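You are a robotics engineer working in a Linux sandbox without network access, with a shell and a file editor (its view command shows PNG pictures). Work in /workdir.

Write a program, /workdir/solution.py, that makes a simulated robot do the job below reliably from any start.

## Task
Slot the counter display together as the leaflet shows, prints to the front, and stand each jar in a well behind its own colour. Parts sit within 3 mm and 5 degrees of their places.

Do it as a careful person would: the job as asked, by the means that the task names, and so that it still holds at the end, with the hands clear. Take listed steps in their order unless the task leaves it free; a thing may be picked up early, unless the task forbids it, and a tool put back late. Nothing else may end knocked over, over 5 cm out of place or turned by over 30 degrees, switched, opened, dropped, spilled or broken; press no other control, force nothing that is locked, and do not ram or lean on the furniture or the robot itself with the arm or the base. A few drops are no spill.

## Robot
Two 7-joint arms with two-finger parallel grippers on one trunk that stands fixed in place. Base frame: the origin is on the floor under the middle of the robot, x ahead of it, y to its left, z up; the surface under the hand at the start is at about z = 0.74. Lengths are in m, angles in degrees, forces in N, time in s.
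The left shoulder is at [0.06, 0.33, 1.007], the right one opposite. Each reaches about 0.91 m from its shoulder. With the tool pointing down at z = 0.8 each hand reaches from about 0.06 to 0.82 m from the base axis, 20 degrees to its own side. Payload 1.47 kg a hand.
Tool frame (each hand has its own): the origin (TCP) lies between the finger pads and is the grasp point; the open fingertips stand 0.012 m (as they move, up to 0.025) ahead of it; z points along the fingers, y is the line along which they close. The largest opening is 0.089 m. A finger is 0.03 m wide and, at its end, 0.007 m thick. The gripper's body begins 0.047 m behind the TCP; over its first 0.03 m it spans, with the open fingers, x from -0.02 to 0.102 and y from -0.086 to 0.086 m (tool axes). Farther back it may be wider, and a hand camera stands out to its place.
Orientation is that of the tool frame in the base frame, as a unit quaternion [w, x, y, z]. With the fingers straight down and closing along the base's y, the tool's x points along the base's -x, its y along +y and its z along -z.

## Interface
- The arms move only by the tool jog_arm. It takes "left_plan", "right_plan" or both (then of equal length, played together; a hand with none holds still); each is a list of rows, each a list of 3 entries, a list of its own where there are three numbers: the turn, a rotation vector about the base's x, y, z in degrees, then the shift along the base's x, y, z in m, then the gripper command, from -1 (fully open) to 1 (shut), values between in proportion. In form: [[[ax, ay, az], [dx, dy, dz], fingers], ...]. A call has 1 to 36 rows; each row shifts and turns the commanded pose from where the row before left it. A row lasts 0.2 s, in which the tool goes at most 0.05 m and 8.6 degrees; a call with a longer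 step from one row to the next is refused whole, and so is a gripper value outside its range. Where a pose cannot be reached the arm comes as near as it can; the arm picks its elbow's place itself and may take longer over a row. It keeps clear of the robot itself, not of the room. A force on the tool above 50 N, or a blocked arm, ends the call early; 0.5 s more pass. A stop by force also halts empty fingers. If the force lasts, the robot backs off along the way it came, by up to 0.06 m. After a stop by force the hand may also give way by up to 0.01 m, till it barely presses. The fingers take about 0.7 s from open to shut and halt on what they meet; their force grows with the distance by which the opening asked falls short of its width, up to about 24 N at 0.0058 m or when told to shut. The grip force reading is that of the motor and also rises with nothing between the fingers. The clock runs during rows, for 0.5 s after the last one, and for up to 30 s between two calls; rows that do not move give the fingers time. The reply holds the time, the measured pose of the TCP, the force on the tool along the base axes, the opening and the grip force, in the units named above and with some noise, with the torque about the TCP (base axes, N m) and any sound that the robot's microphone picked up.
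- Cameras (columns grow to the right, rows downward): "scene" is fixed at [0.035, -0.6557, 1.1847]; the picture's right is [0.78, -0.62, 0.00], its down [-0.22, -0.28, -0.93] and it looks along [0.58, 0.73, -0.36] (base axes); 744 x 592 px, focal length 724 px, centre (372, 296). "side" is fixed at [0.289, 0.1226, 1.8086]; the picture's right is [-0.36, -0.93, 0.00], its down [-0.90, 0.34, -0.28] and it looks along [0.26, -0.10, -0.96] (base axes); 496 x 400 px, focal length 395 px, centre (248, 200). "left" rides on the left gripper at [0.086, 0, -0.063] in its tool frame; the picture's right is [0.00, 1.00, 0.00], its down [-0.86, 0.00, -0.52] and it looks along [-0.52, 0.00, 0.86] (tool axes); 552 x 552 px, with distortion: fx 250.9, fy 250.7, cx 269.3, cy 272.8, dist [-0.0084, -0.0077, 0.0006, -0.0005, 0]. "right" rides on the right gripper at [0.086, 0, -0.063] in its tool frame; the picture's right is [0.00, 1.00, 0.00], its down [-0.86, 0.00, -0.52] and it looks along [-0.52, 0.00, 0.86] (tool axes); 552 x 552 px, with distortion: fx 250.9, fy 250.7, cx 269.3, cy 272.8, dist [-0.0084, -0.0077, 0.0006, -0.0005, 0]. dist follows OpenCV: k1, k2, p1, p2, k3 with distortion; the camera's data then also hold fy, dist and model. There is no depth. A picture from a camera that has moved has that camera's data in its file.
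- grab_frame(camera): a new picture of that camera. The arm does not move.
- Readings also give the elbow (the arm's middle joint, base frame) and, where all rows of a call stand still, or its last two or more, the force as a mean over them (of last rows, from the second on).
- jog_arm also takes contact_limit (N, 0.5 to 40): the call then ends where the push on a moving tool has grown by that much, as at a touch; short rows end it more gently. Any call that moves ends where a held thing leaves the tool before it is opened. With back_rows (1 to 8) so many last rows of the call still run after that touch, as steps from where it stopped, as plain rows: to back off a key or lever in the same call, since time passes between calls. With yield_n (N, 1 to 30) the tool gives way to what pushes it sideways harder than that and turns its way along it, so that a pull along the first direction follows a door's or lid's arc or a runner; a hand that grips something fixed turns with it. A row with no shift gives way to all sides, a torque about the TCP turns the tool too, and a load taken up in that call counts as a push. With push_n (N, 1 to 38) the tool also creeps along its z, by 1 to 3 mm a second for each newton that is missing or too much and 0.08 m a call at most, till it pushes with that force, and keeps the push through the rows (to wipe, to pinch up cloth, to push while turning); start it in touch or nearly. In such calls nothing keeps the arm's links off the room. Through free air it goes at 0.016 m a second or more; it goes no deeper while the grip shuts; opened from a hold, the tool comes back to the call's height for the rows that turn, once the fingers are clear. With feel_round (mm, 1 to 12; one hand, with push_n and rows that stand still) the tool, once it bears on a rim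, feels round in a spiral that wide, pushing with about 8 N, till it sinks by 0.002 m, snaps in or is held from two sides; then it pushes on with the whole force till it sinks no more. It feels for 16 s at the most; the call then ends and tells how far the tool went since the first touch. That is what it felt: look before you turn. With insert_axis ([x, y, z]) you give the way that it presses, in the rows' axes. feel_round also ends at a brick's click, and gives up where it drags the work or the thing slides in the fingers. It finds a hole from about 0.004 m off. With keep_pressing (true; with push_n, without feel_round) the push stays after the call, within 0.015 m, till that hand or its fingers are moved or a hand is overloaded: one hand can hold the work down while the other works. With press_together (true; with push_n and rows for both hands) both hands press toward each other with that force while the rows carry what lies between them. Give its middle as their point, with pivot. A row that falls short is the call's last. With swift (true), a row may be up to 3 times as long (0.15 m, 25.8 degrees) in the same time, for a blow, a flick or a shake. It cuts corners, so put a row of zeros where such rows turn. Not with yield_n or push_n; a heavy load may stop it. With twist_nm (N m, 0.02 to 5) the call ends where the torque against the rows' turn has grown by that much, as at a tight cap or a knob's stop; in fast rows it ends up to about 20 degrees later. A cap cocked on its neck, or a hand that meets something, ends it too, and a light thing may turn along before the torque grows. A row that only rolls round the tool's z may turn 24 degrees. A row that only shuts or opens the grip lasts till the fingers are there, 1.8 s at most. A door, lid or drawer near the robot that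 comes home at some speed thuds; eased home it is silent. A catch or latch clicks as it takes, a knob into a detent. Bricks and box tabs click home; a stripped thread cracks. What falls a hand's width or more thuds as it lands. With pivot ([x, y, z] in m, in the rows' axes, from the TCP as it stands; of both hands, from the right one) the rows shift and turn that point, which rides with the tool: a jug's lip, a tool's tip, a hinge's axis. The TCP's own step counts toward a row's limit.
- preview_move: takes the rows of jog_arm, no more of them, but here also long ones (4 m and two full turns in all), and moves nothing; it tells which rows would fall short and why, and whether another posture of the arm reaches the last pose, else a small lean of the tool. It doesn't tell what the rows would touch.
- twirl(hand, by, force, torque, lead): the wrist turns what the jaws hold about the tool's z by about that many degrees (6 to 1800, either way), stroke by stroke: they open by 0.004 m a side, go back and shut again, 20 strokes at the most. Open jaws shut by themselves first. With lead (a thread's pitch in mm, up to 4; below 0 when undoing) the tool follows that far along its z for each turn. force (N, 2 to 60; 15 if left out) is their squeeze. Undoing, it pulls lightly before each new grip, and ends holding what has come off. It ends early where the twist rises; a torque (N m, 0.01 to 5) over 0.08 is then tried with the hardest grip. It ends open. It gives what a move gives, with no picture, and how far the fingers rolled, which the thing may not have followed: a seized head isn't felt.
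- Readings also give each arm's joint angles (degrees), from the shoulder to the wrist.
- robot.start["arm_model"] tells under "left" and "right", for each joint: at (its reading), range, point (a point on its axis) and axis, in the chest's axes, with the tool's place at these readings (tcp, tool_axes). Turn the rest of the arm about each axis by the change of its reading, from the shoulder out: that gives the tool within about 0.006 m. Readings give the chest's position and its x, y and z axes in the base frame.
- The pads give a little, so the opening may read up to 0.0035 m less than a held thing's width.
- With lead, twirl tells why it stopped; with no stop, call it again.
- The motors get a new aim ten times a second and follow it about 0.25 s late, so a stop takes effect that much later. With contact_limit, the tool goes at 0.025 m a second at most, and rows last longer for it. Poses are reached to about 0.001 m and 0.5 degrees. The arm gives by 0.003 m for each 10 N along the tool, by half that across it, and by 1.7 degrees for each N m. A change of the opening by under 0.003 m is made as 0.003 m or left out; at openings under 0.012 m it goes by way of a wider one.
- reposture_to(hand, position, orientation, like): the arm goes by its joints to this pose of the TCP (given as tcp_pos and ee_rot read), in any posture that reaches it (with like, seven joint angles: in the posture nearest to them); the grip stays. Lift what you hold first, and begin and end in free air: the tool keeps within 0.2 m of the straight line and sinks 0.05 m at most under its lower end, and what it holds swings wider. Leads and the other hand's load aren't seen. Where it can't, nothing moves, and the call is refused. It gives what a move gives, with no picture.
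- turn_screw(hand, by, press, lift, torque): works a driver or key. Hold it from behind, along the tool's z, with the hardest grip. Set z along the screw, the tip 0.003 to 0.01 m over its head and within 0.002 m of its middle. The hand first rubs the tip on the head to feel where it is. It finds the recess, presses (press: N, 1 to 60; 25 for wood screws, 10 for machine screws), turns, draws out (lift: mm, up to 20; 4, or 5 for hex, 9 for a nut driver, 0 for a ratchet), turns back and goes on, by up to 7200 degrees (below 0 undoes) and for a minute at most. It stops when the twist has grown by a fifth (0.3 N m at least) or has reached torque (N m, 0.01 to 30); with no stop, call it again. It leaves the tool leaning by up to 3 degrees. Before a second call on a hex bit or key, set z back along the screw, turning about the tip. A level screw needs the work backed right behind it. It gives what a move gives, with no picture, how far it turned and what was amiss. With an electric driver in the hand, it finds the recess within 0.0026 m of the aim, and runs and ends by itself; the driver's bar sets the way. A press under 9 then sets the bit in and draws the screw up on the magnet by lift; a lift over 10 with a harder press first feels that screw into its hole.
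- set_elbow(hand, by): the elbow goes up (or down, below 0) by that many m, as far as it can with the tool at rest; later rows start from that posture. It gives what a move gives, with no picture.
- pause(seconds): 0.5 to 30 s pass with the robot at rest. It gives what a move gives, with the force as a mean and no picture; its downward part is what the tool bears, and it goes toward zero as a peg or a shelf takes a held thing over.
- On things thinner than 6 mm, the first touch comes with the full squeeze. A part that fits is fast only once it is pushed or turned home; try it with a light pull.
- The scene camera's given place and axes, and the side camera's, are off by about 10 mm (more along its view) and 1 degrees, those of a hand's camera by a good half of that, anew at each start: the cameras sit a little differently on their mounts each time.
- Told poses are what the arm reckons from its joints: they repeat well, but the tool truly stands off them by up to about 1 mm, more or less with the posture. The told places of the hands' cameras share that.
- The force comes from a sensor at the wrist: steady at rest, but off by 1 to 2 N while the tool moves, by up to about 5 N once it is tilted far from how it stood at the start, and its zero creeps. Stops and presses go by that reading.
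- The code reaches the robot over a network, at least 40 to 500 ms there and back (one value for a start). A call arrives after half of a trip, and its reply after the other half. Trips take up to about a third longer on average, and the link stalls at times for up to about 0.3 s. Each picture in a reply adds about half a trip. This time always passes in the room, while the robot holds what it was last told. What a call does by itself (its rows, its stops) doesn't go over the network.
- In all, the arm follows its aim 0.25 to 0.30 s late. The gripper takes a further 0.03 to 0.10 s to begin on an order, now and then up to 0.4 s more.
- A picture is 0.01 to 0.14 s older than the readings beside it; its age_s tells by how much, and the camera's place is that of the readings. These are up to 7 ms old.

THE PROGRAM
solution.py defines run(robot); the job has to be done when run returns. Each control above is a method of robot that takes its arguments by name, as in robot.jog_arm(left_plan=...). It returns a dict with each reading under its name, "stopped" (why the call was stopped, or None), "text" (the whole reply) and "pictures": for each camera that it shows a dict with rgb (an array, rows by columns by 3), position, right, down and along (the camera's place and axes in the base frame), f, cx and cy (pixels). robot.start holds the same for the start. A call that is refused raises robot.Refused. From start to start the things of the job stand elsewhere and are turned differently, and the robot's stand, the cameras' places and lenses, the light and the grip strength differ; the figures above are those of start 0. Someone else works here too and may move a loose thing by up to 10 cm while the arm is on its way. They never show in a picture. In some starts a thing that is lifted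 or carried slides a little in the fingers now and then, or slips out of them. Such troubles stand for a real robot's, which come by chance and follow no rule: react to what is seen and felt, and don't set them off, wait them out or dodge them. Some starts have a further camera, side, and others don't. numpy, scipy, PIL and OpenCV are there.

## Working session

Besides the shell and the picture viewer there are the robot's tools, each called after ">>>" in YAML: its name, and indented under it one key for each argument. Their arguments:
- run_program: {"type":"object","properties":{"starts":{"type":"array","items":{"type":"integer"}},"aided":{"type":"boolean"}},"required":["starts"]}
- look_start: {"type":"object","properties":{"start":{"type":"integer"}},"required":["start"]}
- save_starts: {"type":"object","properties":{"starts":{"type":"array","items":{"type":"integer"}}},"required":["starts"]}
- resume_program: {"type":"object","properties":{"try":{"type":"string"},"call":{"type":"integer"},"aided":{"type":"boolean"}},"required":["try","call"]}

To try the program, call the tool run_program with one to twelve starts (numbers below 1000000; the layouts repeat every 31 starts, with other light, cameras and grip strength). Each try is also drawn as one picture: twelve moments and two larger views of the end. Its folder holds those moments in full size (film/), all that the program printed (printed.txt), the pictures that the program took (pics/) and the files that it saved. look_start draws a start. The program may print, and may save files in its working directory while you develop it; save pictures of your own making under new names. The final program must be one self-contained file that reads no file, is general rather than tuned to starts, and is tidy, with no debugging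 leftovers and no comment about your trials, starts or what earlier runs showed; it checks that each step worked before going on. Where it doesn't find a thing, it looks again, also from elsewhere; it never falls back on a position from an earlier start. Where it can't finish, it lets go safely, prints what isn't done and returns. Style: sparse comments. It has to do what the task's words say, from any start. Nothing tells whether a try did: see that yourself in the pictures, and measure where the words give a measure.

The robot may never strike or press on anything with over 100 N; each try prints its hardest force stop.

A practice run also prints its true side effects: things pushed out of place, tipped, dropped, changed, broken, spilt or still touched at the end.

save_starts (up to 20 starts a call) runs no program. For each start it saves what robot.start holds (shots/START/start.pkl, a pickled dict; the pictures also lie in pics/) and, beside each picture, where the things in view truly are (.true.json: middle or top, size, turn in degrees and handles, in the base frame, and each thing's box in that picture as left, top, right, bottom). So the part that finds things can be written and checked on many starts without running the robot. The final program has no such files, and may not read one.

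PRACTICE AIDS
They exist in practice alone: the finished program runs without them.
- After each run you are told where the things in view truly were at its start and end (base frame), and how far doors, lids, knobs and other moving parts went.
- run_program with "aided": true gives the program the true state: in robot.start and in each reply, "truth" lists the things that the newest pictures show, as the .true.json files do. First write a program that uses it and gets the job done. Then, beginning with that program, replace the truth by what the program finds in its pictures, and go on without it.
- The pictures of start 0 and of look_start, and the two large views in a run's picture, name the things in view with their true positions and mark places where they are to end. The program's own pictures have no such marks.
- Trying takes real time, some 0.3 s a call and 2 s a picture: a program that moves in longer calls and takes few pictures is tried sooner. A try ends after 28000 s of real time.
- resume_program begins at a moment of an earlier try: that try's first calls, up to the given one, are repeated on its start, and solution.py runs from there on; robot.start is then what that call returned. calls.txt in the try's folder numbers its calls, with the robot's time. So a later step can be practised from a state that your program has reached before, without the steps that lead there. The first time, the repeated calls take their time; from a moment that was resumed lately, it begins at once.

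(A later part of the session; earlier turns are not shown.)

```bash
cd /workdir; cat src/a_shapes.py
```

```text
"""Slots the counter display together and stocks it. Lengths are in mm, angles in degrees."""
import collections
import contextlib
import functools
import itertools
from collections import namedtuple

import cv2
import numpy as np
from scipy import ndimage
from scipy.spatial.transform import Rotation

X, Y, Z = np.eye(3)
DARK, PRINT, WHITE = range(3)
HUES = {"pine": 138, "lemon": 50, "rose": 330, "lake": 222}
CROSS_BOARDS = ("back", "header", "riser", "front")
TABLE = 740.0
BASE_THICK, GROOVE_DEPTH, SPAN = 20.0, 14.0, 110.0
DECK_THICK, WELL_DEPTH, WELLS = 15.0, 11.0, (78.0, 26.0, -26.0, -78.0)
JAR_RADIUS, JAR_HEIGHT, JAR_BAND, JAR_CAP = 18.0, 57.0, (11.5, 19.7), 44.3


class Trouble(Exception):
    """A step did not work out."""


def pose(p=(0, 0, 0), turn=(0, 0, 0)):
    T = np.eye(4)
    T[:3, :3] = cv2.Rodrigues(np.radians(np.array(turn, float)))[0]
    T[:3, 3] = p
    return T


def inv(T):
    return np.linalg.inv(T)


def apply(T, points):
    return np.asarray(points, float) @ T[:3, :3].T + T[:3, 3]


def shifted(T, d):
    return pose(d) @ T


def turn_of(R):
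    return Rotation.from_matrix(R[:3, :3]).as_rotvec(degrees=True)


def offset(A, B):
    """Shift and turn, in A's axes, that lead from A to B."""
    D = inv(A) @ B
    return np.r_[D[:3, 3], turn_of(D)]


def unit(v):
    return v / np.maximum(np.linalg.norm(v, axis=-1, keepdims=True), 1e-9)


def facing(p, z, y):
    """The frame at p with this z, and its y as near to the given one as can be."""
    T = pose(p)
    T[:3, 2] = unit(np.array(z, float))
    T[:3, 0] = unit(np.cross(y, T[:3, 2]))
    T[:3, 1] = np.cross(T[:3, 2], T[:3, 0])
    return T


def gap(A, B):
    """Distance and angle between two poses."""
    d = offset(A, B)
    return np.linalg.norm(d[:3]), np.linalg.norm(d[3:])


def box(x, y, z, frame=np.eye(4)):
    lo, hi = np.sort([x, y, z], axis=1).T
    return frame @ pose((lo + hi) / 2), (hi - lo) / 2


def mirrored(half):
    return half + [(-u, v) for u, v in half[::-1]]


def rectangle(u, v, du, dv):
    return [(u - du, v - dv), (u + du, v - dv), (u + du, v + dv), (u - du, v + dv)]


def circle(u, v, r, n=28):
    return [(u + r * np.cos(a), v + r * np.sin(a)) for a in np.arange(n) * 2 * np.pi / n]


def skin(boxes, step):
    """Points on the surfaces of boxes."""
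    points = []
    for T, half in boxes:
        axes = [np.linspace(-h, h, int(np.ceil(2 * h / step)) + 1) for h in half]
        grid = np.stack(np.meshgrid(*axes), -1).reshape(-1, 3)
        points.append(apply(T, grid[(np.abs(grid) >= half - 1e-6).any(1)]))
    return np.vstack(points)


class Shape:
    """Edges to look for, each between two faces, and boxes that fill the solid."""

    def __init__(self, boxes):
        self.boxes = boxes
        self.points = skin(boxes, 9)
        self.middle = np.average([T[:3, 3] for T, _ in boxes], 0, [half.prod() for _, half in boxes])
        self.rows, self.long_edges = np.zeros((0, 22)), []

    def edge(self, a, b, face_a, face_b):
        """A face is (normal, direction into it, tone, width)."""
        length = np.linalg.norm(b - a)
        n = max(2, int(length / 4))
        faces = np.hstack([*face_a, *face_b])
        rows = [np.r_[a + (b - a) * (k + 0.7) / (n + 0.4), (b - a) / length, faces] for k in range(n)]
        self.rows = np.vstack([self.rows, rows])
        if length > 120:
            self.long_edges.append(facing((a + b) / 2, b - a, face_a[0]))

    def prism(self, outline, u, v, depth, tones, wall=WHITE, flat=False):
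        """The outline runs anticlockwise round the solid in (u, v) and is drawn out along u x v."""
        w = np.cross(u, v)
        corners = [a * u + b * v for a, b in outline]
        thick = depth[1] - depth[0]
        sides = []
        for a, b in zip(corners, corners[1:] + corners[:1]):
            along, length = unit(b - a), np.linalg.norm(b - a)
            normal = np.cross(along, w)
            sides.append((a, along, normal, length))
            for d, sign, cap in zip(depth, (-1, 1), tones):
                if cap is None or length < 4.5 and len(corners) < 28:
                    continue
                other = (sign * w, normal, wall, 10) if flat else (normal, -sign * w, wall, thick)
                self.edge(a + d * w, b + d * w, (sign * w, -normal, cap, 10), other)
        for (_, t0, n0, l0), (a, t1, n1, l1) in zip(sides[-1:] + sides, sides):
            if not flat and None not in tones and t0 @ t1 < 0.9:
                self.edge(a + depth[0] * w, a + depth[1] * w, (n0, -t0, wall, l0), (n1, t1, wall, l1))
        return self


def base_shape():
    shape = Shape([box((-93.3, 96.7), (-130, 130), (-BASE_THICK, 0))])
    shape.prism(rectangle(1.7, 0, 95, 130), X, Y, (-BASE_THICK, 0), (None, PRINT), DARK)
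    for y in (SPAN, -SPAN):
        shape.prism(rectangle(0, y, 86.1, 4)[::-1], X, Y, (-GROOVE_DEPTH, 0), (None, PRINT), DARK)
    shape.prism([(-47.1, -11), (-47.1, 11), (-61.8, 0)], X, Y, (0, 0), (None, WHITE), PRINT, flat=True)
    return shape


def side_shape():
    outline = [(-84, 0), (84, 0), (84, 134), (73.5, 134), (71, 131.5), (71, 54), (65, 54), (65, 86.5),
               (62.5, 89), (47, 89), (47, 99), (44, 102), (26, 102), (23, 99), (23, 89), (7.5, 89),
               (5, 86.5), (5, 54), (-1, 54), (-1, 86.5), (-3.5, 89), (-11, 89), (-11, 44), (-26.5, 44),
               (-26.5, 54), (-29.5, 57), (-47.5, 57), (-50.5, 54), (-50.5, 44), (-65, 44), (-67.5, 41.5),
               (-67.5, 28.5), (-73.5, 28.5), (-73.5, 41.5), (-76, 44), (-84, 44)]
    columns = [(-84, 84, 28.5), (-84, -73.5, 44), (-67.5, 84, 44), (-50.5, -26.5, 57), (-11, 84, 54),
               (-11, -1, 89), (5, 65, 89), (23, 47, 102), (71, 84, 134)]
    shape = Shape([box((a, b), (-2.5, 2.5), (0, top)) for a, b, top in columns])
    return shape.prism(outline, X, Z, (-2.5, 2.5), (PRINT, PRINT))


def cross_shape(height, slot, face=PRINT, ear=0):
    half = [(104.5, 0), (107, 2.5), (107, slot), (113, slot), (113, 2.5), (115.5, 0), (125, 0), (125, height + ear)]
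    spans = [(-107, 107, 0, height), (-125, 125, slot, height), (113, 125, 0, height), (-125, -113, 0, height)]
    if ear:
        half += [(105, height + ear), (101, height + ear - 4), (101, height)]
        spans += [(101, 125, height, height + ear), (-125, -101, height, height + ear)]
    shape = Shape([box((-2.5, 2.5), (a, b), (lo, hi)) for a, b, lo, hi in spans])
    shape.prism(mirrored(half), Y, Z, (-2.5, 2.5), (face, WHITE))
    if face == WHITE:
        for y in WELLS:
            shape.prism(rectangle(y, 21.5, 23, 13.5)[::-1], Y, Z, (-2.5, -2.5), (WHITE, None), PRINT, flat=True)
    return shape


def arch(y):
    return 91 - 20 * (y / 100) ** 2


def header_shape():
    boxes = [box((-2.5, 2.5), (y - 10, y + 10), (16, arch(abs(y) + 2) - 0.5)) for y in range(-90, 91, 20)]
    boxes += [box((x, 2 * x), (y - 9, y + 9), (0, 26)) for x in (-3, 3) for y in (-61, 61)]
    outline = [(-100, 16), (100, 16)] + [(y, arch(y)) for y in range(100, -101, -20)]
    shape = Shape(boxes).prism(outline, Y, Z, (-2.5, 2.5), (PRINT, WHITE))
    for y in (-61, 61):
        shape.prism(rectangle(y, 13, 9, 13), Y, Z, (-6, -6), (WHITE, None), PRINT, flat=True)
    return shape


def deck_shape():
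    shape = Shape([box((-27, 27), (-125, 125), (0, DECK_THICK))])
    shape.prism(rectangle(0, 0, 27, 125), X, Y, (0, DECK_THICK), (WHITE, WHITE))
    for y in (SPAN, -SPAN):
        shape.prism(rectangle(0, y, 12.8, 3.3)[::-1], X, Y, (0, DECK_THICK), (WHITE, WHITE), DARK, flat=True)
    for y in WELLS:
        shape.prism(circle(0, y, 19.7, 14)[::-1], X, Y, (0, DECK_THICK), (None, WHITE), DARK, flat=True)
    return shape


def jar_shape():
    c, s = JAR_RADIUS * np.cos(np.pi / 8), JAR_RADIUS * np.sin(np.pi / 8)
    return Shape([box((-c, c), (-s, s), (0, JAR_HEIGHT), pose(turn=(0, 0, a))) for a in (0, 45, 90, 135)])


def finger_reach(opening):
    """How far the fingertips stand ahead of the TCP."""
    return 24.7 - 13 * (max(0.0, opening - 30) / 59) ** 2


def gripper_boxes(opening):
    """The hand in its tool frame; the camera comes last."""
    tip, gap = finger_reach(opening), opening / 2
    knuckle = np.array([np.interp(opening, (0, 44, 89), v) for v in ((54, 73, 87), (-36, -47, -66))])
    boxes = [box((-23, 23), (-55, 55), (-43, -70)), box((-32, 32), (-54, 54), (-70, -110)),
             box((-38, 38), (-50, 50), (-110, -175)), box((-42, 42), (-42, 42), (-175, -280)),
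             box((-61, -32), (-22, 22), (-80, -118))]
    for s in (1, -1):
        boxes += [box((-16, 16), (s * gap, s * (gap + 7)), (tip, tip - 12)),
                  box((-16, 16), (s * gap, s * (gap + 14)), (tip - 12, tip - 40)),
                  box((-15, 15), (s * (gap + 1), s * (gap + 18)), (tip - 40, -45))]
        joint = np.array([gap + 17, tip - 38])
        d = knuckle - joint
        frame = pose((0, s * joint[0], joint[1]), (np.degrees(np.arctan2(d[1], s * d[0])), 0, 0))
        boxes += [box((-8, 8), (0, np.linalg.norm(d)), (0, -12 * s), frame),
                  box((-8, 8), (s * 40, s * knuckle[0]), (knuckle[1], knuckle[1] - 10))]
    return boxes + [box((-14, 14), (-14, 14), (2, -26), pose((86, 0, -63), (0, -31, 0)))]


SHAPES = {"base": base_shape(), "side": side_shape(), "deck": deck_shape(), "header": header_shape(),
          "back": cross_shape(153.5, 40, ear=11.5), "riser": cross_shape(89, 40),
          "front": cross_shape(44, 14.5, WHITE), "jar": jar_shape()}


class Thing:
    def __init__(self, kind, T, colour=None):
        self.kind, self.T, self.colour = kind, T, colour
        self.shape = SHAPES[kind]
        self.places, self.placed = [], None  # where it has rested; the step that it has done

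    def boxes(self):
        return [(self.T @ T, half) for T, half in self.shape.boxes]

    def upright(self):
        return self.T[2, 2] > np.cos(np.radians(6))
```

```bash
cd /workdir; sed -n 1,420p src/b_vision.py
```

```text
NOMINAL_MOUNT = pose((86, 0, -63), (0, -31.1, 0)) @ pose(turn=(0, 0, 90))


def hidden(points, eye, boxes):
    """Whether a box stands between each point and the eye."""
    out = np.zeros(len(points), bool)
    if not len(points):
        return out
    rays = points - eye
    centres = np.array([T[:3, 3] for T, _ in boxes]) - eye
    radii = np.linalg.norm([half for _, half in boxes], axis=1)
    along = np.clip(centres @ rays.T / (rays ** 2).sum(1), 0, 1)
    nearest = np.linalg.norm(along[..., None] * rays - centres[:, None], axis=2).min(1)
    for T, half in itertools.compress(boxes, nearest < radii):
        o = (eye - T[:3, 3]) @ T[:3, :3]
        d = rays @ T[:3, :3] + 1e-9
        a, b = (-half - o) / d, (half - o) / d
        enter, leave = np.minimum(a, b).max(1), np.maximum(a, b).min(1)
        out |= (enter < leave) & (enter < 1) & (leave > 0)
    return out


def sample(image, px):
    m = px.reshape(-1, 2).astype(np.float32)
    n = len(m)
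    m = np.vstack([m, np.zeros((-n % 512 or 512, 2), np.float32)]).reshape(-1, 512, 2)
    values = cv2.remap(image, m[..., 0], m[..., 1], cv2.INTER_LINEAR, borderMode=cv2.BORDER_REPLICATE)
    return values.reshape(-1, *image.shape[2:])[:n].reshape(px.shape[:-1] + image.shape[2:])


def hue_match(rgb, colour):
    """Chroma where the hue is that of the colour, else zero."""
    hsv = cv2.cvtColor(rgb.astype(np.float32), cv2.COLOR_RGB2HSV)
    away = np.abs((hsv[..., 0] - HUES[colour] + 180) % 360 - 180)
    return np.clip((34 - away) / 16, 0, 1) * hsv[..., 1] * hsv[..., 2]


class View:
    """A hand camera's picture. `hands` are boxes of the grippers that may stand in it."""

    def __init__(self, picture, tool, mount, hands):
        self.tool, self.mount, self.hands = tool, mount, hands
        self.error = np.eye(4)
        self.f = np.array([picture["f"], picture.get("fy", picture["f"])])
        self.centre = np.array([picture["cx"], picture["cy"]]) - 0.5
        self.dist = picture.get("dist", np.zeros(5))
        rgb = cv2.GaussianBlur(picture["rgb"].astype(np.float32), (0, 0), 0.6)
        pale = rgb[rgb.min(2) >= np.percentile(rgb.min(2), 93)].mean(0)
        self.rgb = rgb * (pale.mean() / (pale + 0.01) * 220 / max(60.0, np.percentile(rgb.mean(2), 99))).astype(np.float32)
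        self.size = np.array(rgb.shape[1::-1])
        self.layers = {}

    @property
    def camera(self):
        return self.tool @ self.error @ self.mount.T

    def layer(self, name):
        if name not in self.layers:
            r, g, b = cv2.split(self.rgb)
            if name == "white":
                self.layers[name] = self.rgb.min(2)
            elif name == "teal":
                self.layers[name] = 0.7 * g + 0.3 * b - r
            elif name == "bright":
                self.layers[name] = g
            else:
                self.layers[name] = hue_match(self.rgb, name)
        return self.layers[name]

    def project(self, points):
        P = apply(inv(self.camera), points)
        x, y = np.moveaxis(np.clip(P[..., :2] / np.maximum(P[..., 2:], 1), -2, 2), -1, 0)
        k1, k2, p1, p2, k3 = self.dist
        r = x * x + y * y
        s = 1 + r * (k1 + r * (k2 + r * k3))
        bent = np.stack([x * s + 2 * p1 * x * y + p2 * (r + 2 * x * x),
                         y * s + 2 * p2 * x * y + p1 * (r + 2 * y * y)], -1)
        return np.where(P[..., 2:] > 10, bent * self.f + self.centre, -1e3)

    def inside(self, px, margin=4):
        return ((px > margin) & (px < self.size - 1 - margin)).all(-1)

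    def on_plane(self, px, z):
        K = np.array([[self.f[0], 0, self.centre[0]], [0, self.f[1], self.centre[1]], [0, 0, 1]])
        n = cv2.undistortPoints(np.array(px, float).reshape(-1, 1, 2), K, np.array(self.dist))[:, 0]
        rays = np.c_[n, np.ones(len(n))] @ self.camera[:3, :3].T
        eye = self.camera[:3, 3]
        return eye + rays * (z - eye[2]) / rays[:, 2:]


def solid_edges(thing, eye, focal):
    """Edge points that face the eye: place, tangent, the side on which a layer is higher, that layer, a lift."""
    rows = thing.shape.rows
    P, sight = rows[:, :3], eye - rows[:, :3]
    reach = np.linalg.norm(sight, axis=1)
    across = unit(np.cross(rows[:, 3:6], sight))
    up, faces = thing.T[2, :3], []
    for f in (rows[:, 6:14], rows[:, 14:22]):
        width = np.abs((f[:, 3:6] * across).sum(1)) * f[:, 7] * focal / reach
        shine = f[:, 6] + 1.5 * (f[:, :3] @ up > 0.6)
        faces.append(((f[:, :3] * sight).sum(1) > 0, width > 1.8, shine))
    (seen_a, wide_a, shine_a), (seen_b, wide_b, shine_b) = faces
    both = seen_a & seen_b
    face = np.where(np.where(both, shine_a > shine_b, seen_a)[:, None], rows[:, 6:14], rows[:, 14:22])
    keep = np.where(both, wide_a & wide_b & (shine_a != shine_b), seen_a & wide_a | seen_b & wide_b)
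    keep &= (face[:, 6] > DARK) & (face[:, :3] @ up > -0.5)
    beside_dark = both & (np.minimum(rows[:, 12], rows[:, 20]) == DARK)
    layer = np.where(face[:, 6] == WHITE, "white", np.where(beside_dark, "bright", "teal"))
    return P[keep], rows[keep, 3:6], face[keep, 3:6], layer[keep], (face[:, 3:6] * 0.6 + face[:, :3] * 0.3)[keep]


def jar_edges(thing, eye):
    """Like solid_edges, for the outline of a jar's cap, its label and the band under it."""
    bearing, reach = np.arctan2(eye[1], eye[0]), max(np.hypot(*eye[:2]), JAR_RADIUS + 0.01)
    limb, above = np.arccos(JAR_RADIUS / reach), eye[2] > JAR_HEIGHT
    radius, rows = JAR_RADIUS - 0.3, []
    for a in np.linspace(-np.pi, np.pi, 48, endpoint=False):
        out = np.array([np.cos(bearing + a), np.sin(bearing + a), 0])
        rings = [(JAR_HEIGHT - 1, -out if above else -Z)] if (abs(a) < limb) != above else []
        if abs(a) < limb - 0.3 and limb > 0.6:
            rings += [(JAR_CAP, Z), (JAR_BAND[1], -Z), (JAR_BAND[0], Z)]
        rows += [(radius * out + z * Z, np.cross(Z, out), high, thing.colour, out) for z, high in rings]
    for a in (limb, -limb) if limb > 0.6 else ():
        out = np.array([np.cos(bearing + a), np.sin(bearing + a), 0])
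        for z in (*np.arange(JAR_BAND[0] + 1.5, JAR_BAND[1] - 1, 2), *np.arange(JAR_CAP + 1.5, JAR_HEIGHT - 2, 1.5)):
            rows.append((radius * out + z * Z, Z, -out, thing.colour, out))
    return tuple(np.array(column) for column in zip(*rows))


class Edges:
    """The edge points of a thing that a view should show."""

    def __init__(self, view, thing, things):
        self.view, self.thing = view, thing
        eye = view.camera[:3, 3]
        local = apply(inv(thing.T), eye)
        P, along, high, layer, lift = (jar_edges(thing, local) if thing.kind == "jar"
                                       else solid_edges(thing, local, view.f[0]))
        px = view.project(apply(thing.T, P))
        keep = view.inside(px)
        blockers = view.hands + [b for t in {thing, *things} for b in t.boxes()]
        keep[keep] = ~hidden(apply(thing.T, (P + lift)[keep]), eye, blockers)
        px = px[keep]
        self.P, self.layer = P[keep], layer[keep]
        tangent = unit(view.project(apply(thing.T, self.P + 0.1 * along[keep])) - px)
        normal = tangent[:, ::-1] * (1, -1)
        side = view.project(apply(thing.T, self.P + 0.1 * high[keep])) - px
        self.normal = normal * np.sign((normal * side).sum(1))[:, None]

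    def read(self, px):
        """The layers at pixels px[..., point, 2]."""
        values = np.zeros(px.shape[:-1], np.float32)
        for name in set(self.layer):
            values[..., self.layer == name] = sample(self.view.layer(name), px[..., self.layer == name, :])
        return values

    def scores(self, poses, width, count=150):
        """How well the edges show for each pose, from -0.5 to 1."""
        pick = np.unique(np.linspace(0, len(self.P) - 1, count).astype(int))
        px = self.view.project(np.einsum("kij,nj->kni", poses[:, :3, :3], self.P[pick]) + poses[:, None, :3, 3])
        rise = np.zeros(px.shape[:-1], np.float32)
        for name in set(self.layer[pick]):
            these = self.layer[pick] == name
            image = cv2.GaussianBlur(self.view.layer(name), (0, 0), 0.5 * width)
            step = width * self.normal[pick][these]
            rise[:, these] = sample(image, px[:, these] + step) - sample(image, px[:, these] - step)
        return (np.clip(rise / 25, -0.5, 1) * self.view.inside(px)).mean(1)

    def find(self, span):
        """Looks across each edge for the step in its layer."""
        px = self.view.project(apply(self.thing.T, self.P))
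        steps = np.arange(-span - 1.5, span + 1.6, 0.5)
        line = px + steps[:, None, None] * self.normal
        beside = self.normal[:, ::-1] * (0.8, -0.8)
        profile = (self.read(line - beside) + self.read(line) + self.read(line + beside)) / 3
        slope, at = profile[4:] - profile[:-4], steps[2:-2]
        left, mid, right = slope[:-2], slope[1:-1], slope[2:]
        merit = np.where((mid >= left) & (mid > right), np.minimum(mid, 60), 0)
        k = (merit * np.exp(-0.7 * (at[1:-1, None] / span) ** 2)).argmax(0)
        n = np.arange(len(px))
        left, mid, right = left[k, n], mid[k, n], right[k, n]
        shift = at[1:-1][k] + 0.25 * (right - left) / np.maximum(2 * mid - left - right, 1e-3)
        self.weight = np.clip((merit[k, n] - 5) / 12, 0, 1)
        self.found = px + np.where(self.weight > 0, shift, 0)[:, None] * self.normal

    def misses(self):
        return ((self.view.project(apply(self.thing.T, self.P)) - self.found) * self.normal).sum(1)

    def slopes(self, frame):
        """Change of the misses as the points shift and turn with a frame."""
        world = apply(self.thing.T, self.P)
        camera = self.view.camera
        P = apply(inv(camera), world)
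        n = self.normal * self.view.f / P[:, 2:]
        pull = np.c_[n, -(n * P[:, :2]).sum(1) / P[:, 2]] @ camera[:3, :3].T @ frame[:3, :3]
        return np.c_[pull, np.radians(np.cross(apply(inv(frame), world), pull))]


class Mount:
    def __init__(self):
        self.T = NOMINAL_MOUNT.copy()


def fit(views, targets, things, spans=(4, 2.5, 1.5), arm_error=None, mounts=(), priors=None, slack=1):
    """Moves things, and cameras if asked, till the edges match.

    targets maps each thing to how far it may be off in its own axes (None: it stays).
    Returns for each the share of its edge points that were found within slack pixels, and their number.
    """
    free = [(t, "T", np.array(s, float)) for t, s in targets.items() if s is not None]
    free += [(m, "T", np.array([7, 7, 7, 0.7, 0.7, 0.7])) for m in mounts]
    free += [(v, "error", np.array(arm_error, float)) for v in views if arm_error is not None]
    start = [np.eye(4) if key == "error" else (priors or {}).get(item, item.T) for item, key, _ in free]
    column = {item: slice(6 * i, 6 * i + 6) for i, (item, _, _) in enumerate(free)}
    stiffness = np.hstack([np.maximum(s, 1e-3) ** -2.0 for _, _, s in free] or [[]])
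    for span in spans:
        sets = [e for e in (Edges(v, t, things) for v in views for t in targets) if len(e.P)]
        for e in sets:
            e.find(span)
        for _ in range(4 if free else 0):
            H = np.diag(stiffness)
            g = stiffness * np.hstack([offset(T, getattr(item, key)) for T, (item, key, _) in zip(start, free)])
            for e in sets:
                J = np.zeros((len(e.P), len(g)))
                for item, frame, sign in ((e.thing, e.thing.T, 1), (e.view.mount, e.view.camera, -1),
                                          (e.view, e.view.tool @ e.view.error, -1)):
                    if item in column:
                        J[:, column[item]] = sign * e.slopes(frame)
                r = e.misses()
                w = e.weight / (1 + (r / (0.3 * span)) ** 2) / (0.5 + 0.2 * span) ** 2
                H += J.T @ (J * w[:, None])
                g += J.T @ (w * r)
            step = -np.linalg.solve(H, g)
            for item, key, _ in free:
                d = step[column[item]]
                setattr(item, key, getattr(item, key) @ pose(d[:3], d[3:]))
    result = {}
    for thing in targets:
        hits = np.hstack([(e.weight > 0.2) & (np.abs(e.misses()) < slack) for e in sets if e.thing is thing] or [[]])
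        result[thing] = (hits.mean() if len(hits) else 0.0, len(hits))
    return result


def nearby(T, ranges, about=(0, 0, 0)):
    """Poses round T. ranges maps an axis (0-2 shift, 3-5 turn) to (extent, step)."""
    axes = [np.arange(-ranges[i][0], ranges[i][0] + 1e-6, ranges[i][1]) if i in ranges else [0.0] for i in range(6)]
    d = np.stack(np.meshgrid(*axes), -1).reshape(-1, 6)
    D = np.tile(np.eye(4), (len(d), 1, 1))
    D[:, :3, :3] = Rotation.from_rotvec(d[:, 3:], degrees=True).as_matrix()
    D[:, :3, 3] = d[:, :3]
    return T @ pose(about) @ D @ inv(pose(about))


def search(views, thing, things, poses, width, count=150):
    """Moves the thing to the pose at which its edges show best."""
    sets = [e for e in (Edges(v, thing, things) for v in views) if len(e.P) > 8]
    if not sets:
        return 0.0
    chunks = np.array_split(poses, 1 + len(poses) // 3000)
    total = np.average([np.hstack([e.scores(c, width, count) for c in chunks]) for e in sets], 0,
                       [np.sqrt(len(e.P)) for e in sets])
    thing.T = poses[total.argmax()]
    return total.max()


def sweep(views, thing, rests, centre, extent, count=6, cell=2.0):
    """Likely poses of a thing round a centre, from its outline seen from above. rests are ways it may stand."""
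    pad = 86
    nx, ny = (int(e / cell) for e in extent)
    grid = np.stack(np.meshgrid(centre[0] + cell * np.arange(-nx - pad, nx + pad + 1),
                                centre[1] + cell * np.arange(-ny - pad, ny + pad + 1), indexing="ij"), -1)
    probes = collections.defaultdict(list)
    for k, rest in enumerate(rests):
        eye = apply(inv(rest), (0, 0, 1e4))
        P, _, high, layer, _ = jar_edges(thing, eye) if thing.kind == "jar" else solid_edges(thing, eye, 1e4)
        P, high = apply(rest, P), unit(high @ rest[:3, :3].T * (1, 1, 0))
        for i in np.unique(np.linspace(0, len(P) - 1, 64).astype(int)):
            probes[layer[i], 4 * round(P[i, 2] / 4)].append((k, P[i] + 2.4 * high[i], P[i] - 3 * high[i]))

    def window(image, p):
        i, j = np.round(p[:2] / cell).astype(int) + pad
        return image[i:i + 2 * nx + 1, j:j + 2 * ny + 1]

    total, seen = np.zeros((2, len(rests), 2 * nx + 1, 2 * ny + 1), np.float32)
    for ((name, z), pairs), view in itertools.product(probes.items(), views):
        px = view.project(np.dstack([grid, np.full(grid.shape[:2], z)])[::2, ::2])
        px = cv2.resize(px.astype(np.float32), None, fx=2, fy=2)
        px = (px[:-1, :-1] + px[1:, 1:]) / 2
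        image = cv2.remap(view.layer(name), px[..., 0], px[..., 1], cv2.INTER_LINEAR)
        image[~view.inside(px)] = np.nan
        for k, high, low in pairs:
            rise = np.clip((window(image, high) - window(image, low)) / 40, -0.5, 1)
            valid = np.isfinite(rise)
            total[k] += np.where(valid, rise, 0)
            seen[k] += valid
    scores = total / (seen + 45)
    best, which = np.max(scores, 0), np.argmax(scores, 0)
    found = []
    for _ in range(count):
        i, j = np.unravel_index(best.argmax(), best.shape)
        if best[i, j] < 0.1:
            break
        found.append(shifted(rests[which[i, j]], (*grid[i + pad, j + pad], 0)))
        along = 25 if thing.kind not in ("jar", "side") else 7
        across = 25 if thing.kind == "side" else 7
        best[max(0, i - across):i + across + 1, max(0, j - along):j + along + 1] = -1
    return found


def edge_cloud(views, heights):
    """Points on the edges in the first view, at the heights where the views from beside it agree."""
    first = views[0]
    px = np.argwhere(cv2.Canny(np.clip(first.rgb, 0, 255).astype(np.uint8), 40, 90))[:, ::-1].astype(float)
    px = px[~hidden(first.on_plane(px, heights[-1]), first.camera[:3, 3], first.hands)][::1 + len(px) // 9000]
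    patch = np.array([(i, j) for i in (-2, 0, 2) for j in (-2, 0, 2)] + [(1, 0), (-1, 0), (0, 1), (0, -1)])
    wanted, costs = sample(first.rgb, px[:, None] + patch), []
    for z in heights:
        P, cost = first.on_plane(px, z), []
        for view in views[1:]:
            d = sample(view.rgb, view.project(P)[:, None] + patch) - wanted
            cost.append(np.abs(d - 0.7 * d.mean(1, keepdims=True)).mean((1, 2)))
        costs.append(np.minimum(cost, 16).mean(0))
    costs = np.array(costs)
    k, n = np.clip(costs.argmin(0), 1, len(heights) - 2), np.arange(len(px))
    below, least, above = costs[k - 1, n], costs[k, n], costs[k + 1, n]
    z = heights[k] + (heights[1] - heights[0]) * 0.5 * (below - above) / np.maximum(below + above - 2 * least, 1e-3)
    good = (least < np.minimum(below, above)) & (least < 0.62 * np.median(costs, 0))
    return first.on_plane(px[good], z[good, None])


def straight_runs(cloud, count):
    """Frames whose z lies along the longest rows of points."""
    random = np.random.default_rng(0)
    for _ in range(count):
        if len(cloud) < 20:
            return
        a, b = cloud[random.integers(len(cloud), size=(2, 2500))]
        length = np.linalg.norm(b - a, axis=1)
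        a, along, length = (v[(length > 30) & (length < 250)] for v in (a, unit(b - a), length))
        t = along @ cloud.T - (along * a).sum(1)[:, None]
        off = (cloud ** 2).sum(1) - 2 * a @ cloud.T + (a ** 2).sum(1)[:, None] - t ** 2
        off[(t < 0) | (t > length[:, None])] = np.inf
        if not len(off):
            return
        row = off[((off < 2.5 ** 2).sum(1) - 0.4 * (off < 7 ** 2).sum(1)).argmax()] < 2.5 ** 2
        middle = cloud[row].mean(0)
        yield facing(middle, np.linalg.svd(cloud[row] - middle, full_matrices=False)[2][0], Z + 0.01 * X)
        cloud = cloud[~row]


def outline_poses(shape, cloud, count, cell=2.0):
    """Poses that lay a shape's edges on the points, the best first."""
    corner = cloud.min(0, initial=1e4) - 5 * cell
    cells = ((cloud - corner) / cell).astype(int)
    near = np.zeros(cells.max(0, initial=0) + 6, np.float32)
    near[tuple(cells.T)] = 1
    near = np.minimum(ndimage.gaussian_filter(near, 1.2) * 16, 1)
    near -= ndimage.uniform_filter(near, 9)
    P = shape.rows[::1 + len(shape.rows) // 150, :3].astype(np.float32)
    scored = []
    for line, edge, flip in itertools.product(straight_runs(cloud, 18), shape.long_edges, (0, 180)):
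        poses = nearby(line, {2: (80, 4), 5: (180, 6)}) @ pose(turn=flip * X) @ inv(edge)
        M = ((poses[:, :3] - np.c_[np.zeros((3, 3)), corner]) / cell).astype(np.float32)
        cells = (M[:, :, :3] @ P.T + M[:, :, 3:]).astype(np.int32)
        score = near.ravel()[np.ravel_multi_index(cells.swapaxes(0, 1), near.shape, "clip")].mean(1)
        lowest = corner[2] + cell * cells[:, 2].min(1)
        score = score * np.interp(lowest - TABLE, (-8, -3, 25, 45), (0, 1, 1, 0.75))  # most things reach the table
        scored.append((score.max(), poses[score.argmax()]))
    found = []
    for _, T in sorted(scored, key=lambda pair: -pair[0]):
        if all(np.any(np.greater(gap(T, other), (10, 10))) for other in found):
            found.append(T)
    return found[:count]


def jar_poses(views, thing, things, cloud, count):
    """Poses of a jar where points of its colour crowd together, the best first."""
    view = views[0]
    cloud = cloud[sample(cv2.dilate(view.layer(thing.colour), np.ones((5, 5))), view.project(cloud)) > 35]
    axes = [pose(turn=(0, 0, a))[:3, :3] @ pose(turn=(0, tilt, 0))[:3, 2]
            for tilt, n in ((0, 1), (20, 8), (45, 16), (68, 20), (90, 30), (115, 18), (150, 8), (180, 1))
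            for a in np.arange(n) * 360 / n]
    for _ in range(count):
        near = np.linalg.norm(cloud[:, None] - cloud, axis=2) < 36
        if near.sum(1).max(initial=0) < 12:
            return
        crowd = near[near.sum(1).argmax()]
        centre = cloud[crowd].mean(0)
        centre += 10 * unit(centre - view.camera[:3, 3])
        cloud, scored = cloud[~crowd], []
        for axis in axes:
            thing.T = facing(centre, axis, X + 0.37 * Y) @ pose(-thing.shape.middle)
            poses = nearby(thing.T, {0: (10, 5), 1: (10, 5), 2: (20, 4)})
            scored.append((search([views[0], *views[2::2]], thing, things, poses, 3, 50), thing.T))
        yield from (T for _, T in sorted(scored, key=lambda pair: -pair[0])[:3])


def print_shows(thing, views, things):
    """Whether a cross board's coloured face is where its pose has it."""
    agree, blockers = [], [b for t in things for b in t.boxes()]
    for view in views:
        eye = view.camera[:3, 3]
        rear = apply(inv(thing.T), eye)[0] > 0
        P = apply(thing.T, [(4 if rear else -4, y, z) for y in range(-90, 91, 6) for z in (28, 33)])
        px = view.project(P)
        rgb = sample(view.rgb, px[view.inside(px) & ~hidden(P, eye, view.hands + blockers)])
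        agree += list((rgb.min(1) > 0.8 * rgb.max(1)) == rear)
    return 2 * sum(agree) >= len(agree)
```

```bash
cd /workdir; cat src/c_motion.py
```

```text
class Arm:
    """Joint model of one arm, in radians."""

    def __init__(self, model, chest):
        self.at, self.limits = np.radians(model["at"]), np.radians(model["range"])
        self.limits[5, 0] = np.radians(12)  # keeps the wrist from flipping over
        self.limits[6] += np.radians((-14, 14))  # the elbow swings to make up for the last joint
        self.points = np.array(model["point"]) * 1e3 + chest
        self.axes = unit(np.array(model["axis"]))
        self.tool = pose(np.array(model["tcp"]) * 1e3 + chest, turn_of(np.array(model["tool_axes"]).T))
        self.shoulder, elbow, wrist = self.points[[1, 3, 5]]
        self.length = np.linalg.norm(elbow - self.shoulder) + np.linalg.norm(wrist - elbow)
        local = apply(inv(self.tool), wrist)
        self.back, self.aside = -local[2], np.hypot(*local[:2])

    def spare(self, T):
        """How much further the wrist could stretch."""
        s = (self.shoulder - T[:3, 3]) @ T[:3, :3]
        return self.length - np.hypot(s[2] + self.back, np.hypot(*s[:2]) - self.aside)

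    def frames(self, q):
        F, points, axes = np.eye(4), [], []
        for point, axis, angle in zip(self.points, self.axes, q - self.at):
            points.append(apply(F, point))
            axes.append(F[:3, :3] @ axis)
            step = pose(turn=np.degrees(angle) * axis)
            step[:3, 3] = point - step[:3, :3] @ point
            F = F @ step
        return F @ self.tool, np.array(points), np.array(axes)

    def solve(self, T, seed=None):
        """Joint angles with the elbow up, or None. The last joint may lie past its range."""
        q = seed
        if seed is None:
            d = T[:3, 3] - self.back * T[:3, 2] - self.shoulder
            q = np.array([np.arctan2(d[1], d[0]) * self.axes[0, 2], 0.3, 0, 1.6, 0, 1.2, 0])
            F, _, axes = self.frames(q)
            q[6] = np.arctan2(np.cross(F[:3, 1], T[:3, 1]) @ axes[6], F[:3, 1] @ T[:3, 1])
        for i in range(50):
            F, points, axes = self.frames(q)
            miss = np.r_[T[:3, 3] - F[:3, 3], 250 * cv2.Rodrigues(T[:3, :3] @ F[:3, :3].T)[0].ravel()]
            if (i > 5 or seed is not None) and np.linalg.norm(miss) < 0.5:
                if seed is None:
                    q[6] = (q[6] + np.pi) % (2 * np.pi) - np.pi
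                return q
            J = np.vstack([np.cross(axes, F[:3, 3] - points).T, 250 * axes.T])
            inverse = J.T @ np.linalg.inv(J @ J.T + 30 * np.eye(6))
            pull = -q * (0, 0, 0.5, 0, 0.05, 0, 0) * (i < 12 and seed is None)
            step = inverse @ miss + pull - inverse @ (J @ pull)
            q = q + step / max(1, np.abs(step).max() / 0.4)
        return None

    def margin(self, q):
        """Degrees to the nearest joint limit."""
        return -180 if q is None else np.degrees(np.min([q - self.limits[:, 0], self.limits[:, 1] - q]))

    def follow(self, poses, q):
        """Joint angles along poses, or None where they come near a limit."""
        postures, least = [], min(4, self.margin(self.solve(poses[0], q)) - 1)
        for T in poses:
            q = self.solve(T, q)
            if q is None or self.margin(q) < least:
                return None
            postures.append(q)
        return postures

    def link_boxes(self, q):
        points = self.frames(q)[1]
        return [rod(points[a], points[b], r) for a, b, r in ((1, 3, 60), (3, 5, 52), (5, 6, 45))]

    def bulk(self, q, opening):
        """Boxes round the arm and its hand, with some room to spare."""
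        tool = self.frames(q)[0]
        boxes = [(tool @ T, half) for T, half in gripper_boxes(opening)] + self.link_boxes(q)
        return [(T, half + 12) for T, half in boxes]

    def link_points(self, q):
        return skin(self.link_boxes(q)[1:], 36)


def rod(a, b, radius):
    return box((-radius, radius), (-radius, radius), (-radius, np.linalg.norm(b - a) + radius), facing(a, b - a, Y + 0.1))


def between(A, B, share):
    T = pose(turn=share * turn_of(B @ inv(A))) @ A
    T[:3, 3] = A[:3, 3] + share * (B[:3, 3] - A[:3, 3])
    return T


def trace(poses, step=15, turn=6):
    out = [poses[0]]
    for A, B in zip(poses, poses[1:]):
        n = max(1, int(np.ceil(np.max(np.divide(gap(A, B), (step, turn))))))
        out += [between(A, B, k / n) for k in range(1, n + 1)]
    return out


@functools.lru_cache(None)
def gripper_points(opening):
    boxes = gripper_boxes(opening)
    return np.vstack([skin(boxes[:5], 11), skin(boxes[5:], 6)])


class Room:
    """Obstacles, for measuring clearances."""

    def __init__(self, things=(), boxes=(), floor=-np.inf):
        self.things, self.boxes, self.floor = things, boxes, floor
        solids = [(b, False) for thing in things if thing.kind != "jar" for b in thing.boxes()]
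        solids += [(box((-JAR_RADIUS, JAR_RADIUS), (-JAR_RADIUS, JAR_RADIUS), (0, JAR_HEIGHT), thing.T), True)
                   for thing in things if thing.kind == "jar"]
        self.solids = solids + [(b, False) for b in boxes]
        centres = np.array([T[:3, 3] for (T, _), _ in self.solids]).reshape(-1, 3)
        spreads = np.array([np.abs(T[:3, :3]) @ half for (T, half), _ in self.solids]).reshape(-1, 3)
        self.low, self.high = centres - spreads, centres + spreads

    def plus(self, things, boxes):
        return Room([*self.things, *things], [*self.boxes, *boxes], self.floor)

    def depths(self, points):
        """Roughly how far each point lies outside everything."""
        least = points[:, 2] - self.floor
        for (T, half), _ in self.solids:
            least = np.minimum(least, (np.abs((points - T[:3, 3]) @ T[:3, :3]) - half).max(1))
        return least

    def clearance(self, points, far=24.0):
        """Least distance of the points from anything, below zero inside it, far at most."""
        P = np.ascontiguousarray(points.T)
        low, high = P.min(1), P.max(1)
        least = min(far, low[2] - self.floor)
        apart = np.maximum(self.low - high, low - self.high).max(1)
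        for k in np.argsort(apart):
            if apart[k] >= least or least < -3:
                break
            near = P[:, P[2] < self.high[k, 2] + max(least, 0)]
            if near.size:
                (T, half), is_round = self.solids[k]
                d = np.abs(T[:3, :3].T @ (near - T[:3, 3:]))
                d = np.array([np.hypot(d[0], d[1]), d[2]]) - half[1:, None] if is_round else d - half[:, None]
                depth = d.max(0).min()
                if depth < least:
                    least = min(least, depth if depth < 0 else np.sqrt((np.maximum(d, 0) ** 2).sum(0).min()))
        return least


def route(arm, room, points, start, goal, need=14.0, spare=3.0):
    """The shortest clear way up, across and down for the points that ride with the tool, or None."""
    ends = [(T, min(need, room.clearance(apply(T, points)) - 1)) for T in (start, goal)]
    spare = min(spare, arm.spare(start) - 0.1, arm.spare(goal) - 0.1)

    def clear(T):
        limit = min(c + 0.3 * max(0, np.linalg.norm((T - E)[:2, 3]) - 10) for E, c in ends)
        return arm.spare(T) >= spare and room.clearance(apply(T, points)) >= min(need, limit)

    def over(T, z, back):
        return shifted(T, (-back, 0, max(0, z - T[2, 3])))

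    low = min(start[2, 3], goal[2, 3])
    ways = [[start, goal]]
    for rise, back in itertools.product((0, 15, 30, 50, 75, 100, 130, 170, 220, 280), (0, 20, 60, 140)):
        a, b = over(start, low + rise, back), over(goal, low + rise, back)
        ways.append([start, a, b, goal])
        if back:
            ways += [[start, over(start, low + rise, 0), b, goal], [start, a, over(goal, low + rise, 0), goal],
                     [start, over(start, low + rise, 0), a, b, over(goal, low + rise, 0), goal]]
    ways.sort(key=lambda way: sum(np.linalg.norm((A - B)[:3, 3]) for A, B in zip(way, way[1:])) + len(way))
    known = {}

    def leg_clear(A, B):
        key = A.tobytes(), B.tobytes()
        if key not in known:
            steps = trace([A, B])
            known[key] = all(clear(steps[k]) for k in np.argsort(np.arange(len(steps)) % 4, kind="stable"))
        return known[key]

    for way in ways:
        if all(arm.spare(T) >= spare for T in way) and all(leg_clear(A, B) for A, B in zip(way, way[1:])):
            return [B for A, B in zip(way, way[1:]) if max(gap(A, B)) > 0.01]
    return None


def clear_way(arm, room, points, start, joints, goal):
    """A route that the joints can follow with the arm's links clear, or None."""
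    way = route(arm, room, points, start, goal)
    postures = way is not None and arm.follow(trace([start, *way], 50, 15), joints)
    return way if postures and all(room.clearance(arm.link_points(q)) > 0 for q in postures[1:]) else None


class Hand:
    def __init__(self, robot, name, readings):
        self.robot, self.name, self.readings = robot, name, readings
        self.side = 1 if name == "left" else -1
        self.arm = Arm(robot.start["arm_model"][name], np.array(robot.start["chest position"]) * 1e3)
        self.mount, self.other = Mount(), None
        self.aim, self.grip = self.T, -1.0
        self.held, self.hold, self.grasp = None, None, None

    def read(self, what):
        return np.array(self.readings[f"{self.name}_{what}"], float)

    @property
    def T(self):
        w, x, y, z = self.read("ee_rot")
        return pose(self.read("tcp_pos") * 1e3, Rotation.from_quat([x, y, z, w]).as_rotvec(degrees=True))

    @property
    def opening(self):
        return float(self.read("opening")) * 1e3

    @property
    def joints(self):
        return np.radians(self.read("joint angles"))

    def holding(self):
        return self.held is not None and self.opening > self.hold.width - 3.6

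    def boxes(self):
        T = self.T
        return [(T @ B, half) for B, half in gripper_boxes(self.opening)]

    def bulk(self):
        return self.arm.bulk(self.joints, self.opening)

    def points(self):
        points = gripper_points(round(self.opening))
        return np.vstack([points, apply(self.grasp, self.held.shape.points)]) if self.held else points

    def take(self, reply):
        self.readings.update({k: v for k, v in reply.items() if k.startswith(("left_", "right_"))})
        if self.held:
            self.held.T = self.T @ self.grasp
        return reply["stopped"]

    def rows(self, poses):
        return [[turn_of(B @ inv(A)).tolist(), ((B - A)[:3, 3] / 1e3).tolist(), self.grip]
                for A, B in zip(poses, poses[1:])]

    def can(self, way):
        rows = self.rows(trace([self.aim, *way], 400, 60))
        try:
            return "fall short" not in self.robot.preview_move(**{self.name + "_plan": rows})["text"]
        except self.robot.Refused:
            return False

    def jog(self, poses, **options):
        try:
            stopped = self.take(self.robot.jog_arm(**{self.name + "_plan": self.rows(poses)}, **options))
        except self.robot.Refused:
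            return False
        astray = stopped or gap(self.T, poses[-1])[0] > 2
        self.aim = self.T if astray else between(poses[-1], self.T, 0.5)
        return not stopped

    def move(self, way, step=30, touch=None):
        """Goes through poses at step mm a row. Returns whether it got there without a stop."""
        poses = [self.aim]
        for T in way:
            poses += trace([poses[-1], T], step, min(7.5, step))[1:] + [T]
        poses.pop()
        options = {"contact_limit": touch} if touch else {}
        if not all(self.jog(poses[k:k + 37], **options) for k in range(0, len(poses) - 1, 36)):
            return False
        if way and not touch and 2 < gap(self.T, way[-1])[0] < 10:
            self.jog([self.aim, way[-1]])
        distance, angle = gap(self.T, way[-1]) if way else (0, 0)
        return distance < 4 and angle < 2

    def open(self, width, wait=True):
        self.grip = float(np.clip(1 - 2 * width / 88.8, -1, 1))
        if width:
            self.held = None
        if wait:
            self.jog([self.aim] * 3)

    def pinch(self, thing, grip):
        """Shuts the fingers. Returns whether they have the thing."""
        self.open(0)
        if abs(self.opening - grip.width) < 3.6:
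            self.held, self.hold, self.grasp = thing, grip, inv(grip.tool)
        return self.held is thing

    def raise_elbow(self):
        with contextlib.suppress(self.robot.Refused):
            self.take(self.robot.set_elbow(hand=self.name, by=0.3))

    def ready(self, roll):
        """A pose out of the way, with the last joint near this angle, and its posture."""
        q = self.arm.solve(facing((370, 410 * self.side, 1090), -Z, Y))
        q[6] = np.clip(roll, -2.6, 2.6)
        return self.arm.frames(q)[0], q

    def reposture(self, T, q):
        x, y, z, w = Rotation.from_matrix(T[:3, :3]).as_quat()
        try:
            stopped = self.take(self.robot.reposture_to(hand=self.name, position=(T[:3, 3] / 1e3).tolist(),
                                                        orientation=[w, x, y, z], like=np.degrees(q).tolist()))
        except self.robot.Refused:
            return False
        self.aim = self.T if stopped or gap(self.T, T)[0] > 2 else T
        return not stopped

    def look(self):
        picture = self.robot.grab_frame(camera=self.name)["pictures"][self.name]
        axes = np.array([picture["right"], picture["down"], picture["along"]]).T
        tool = pose(self.T[:3, 3], turn_of(axes @ NOMINAL_MOUNT[:3, :3].T))
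        blockers = self.boxes()[:-1] + self.other.boxes() + self.other.arm.link_boxes(self.other.joints)[1:]
        return View(picture, tool, self.mount, blockers)
```

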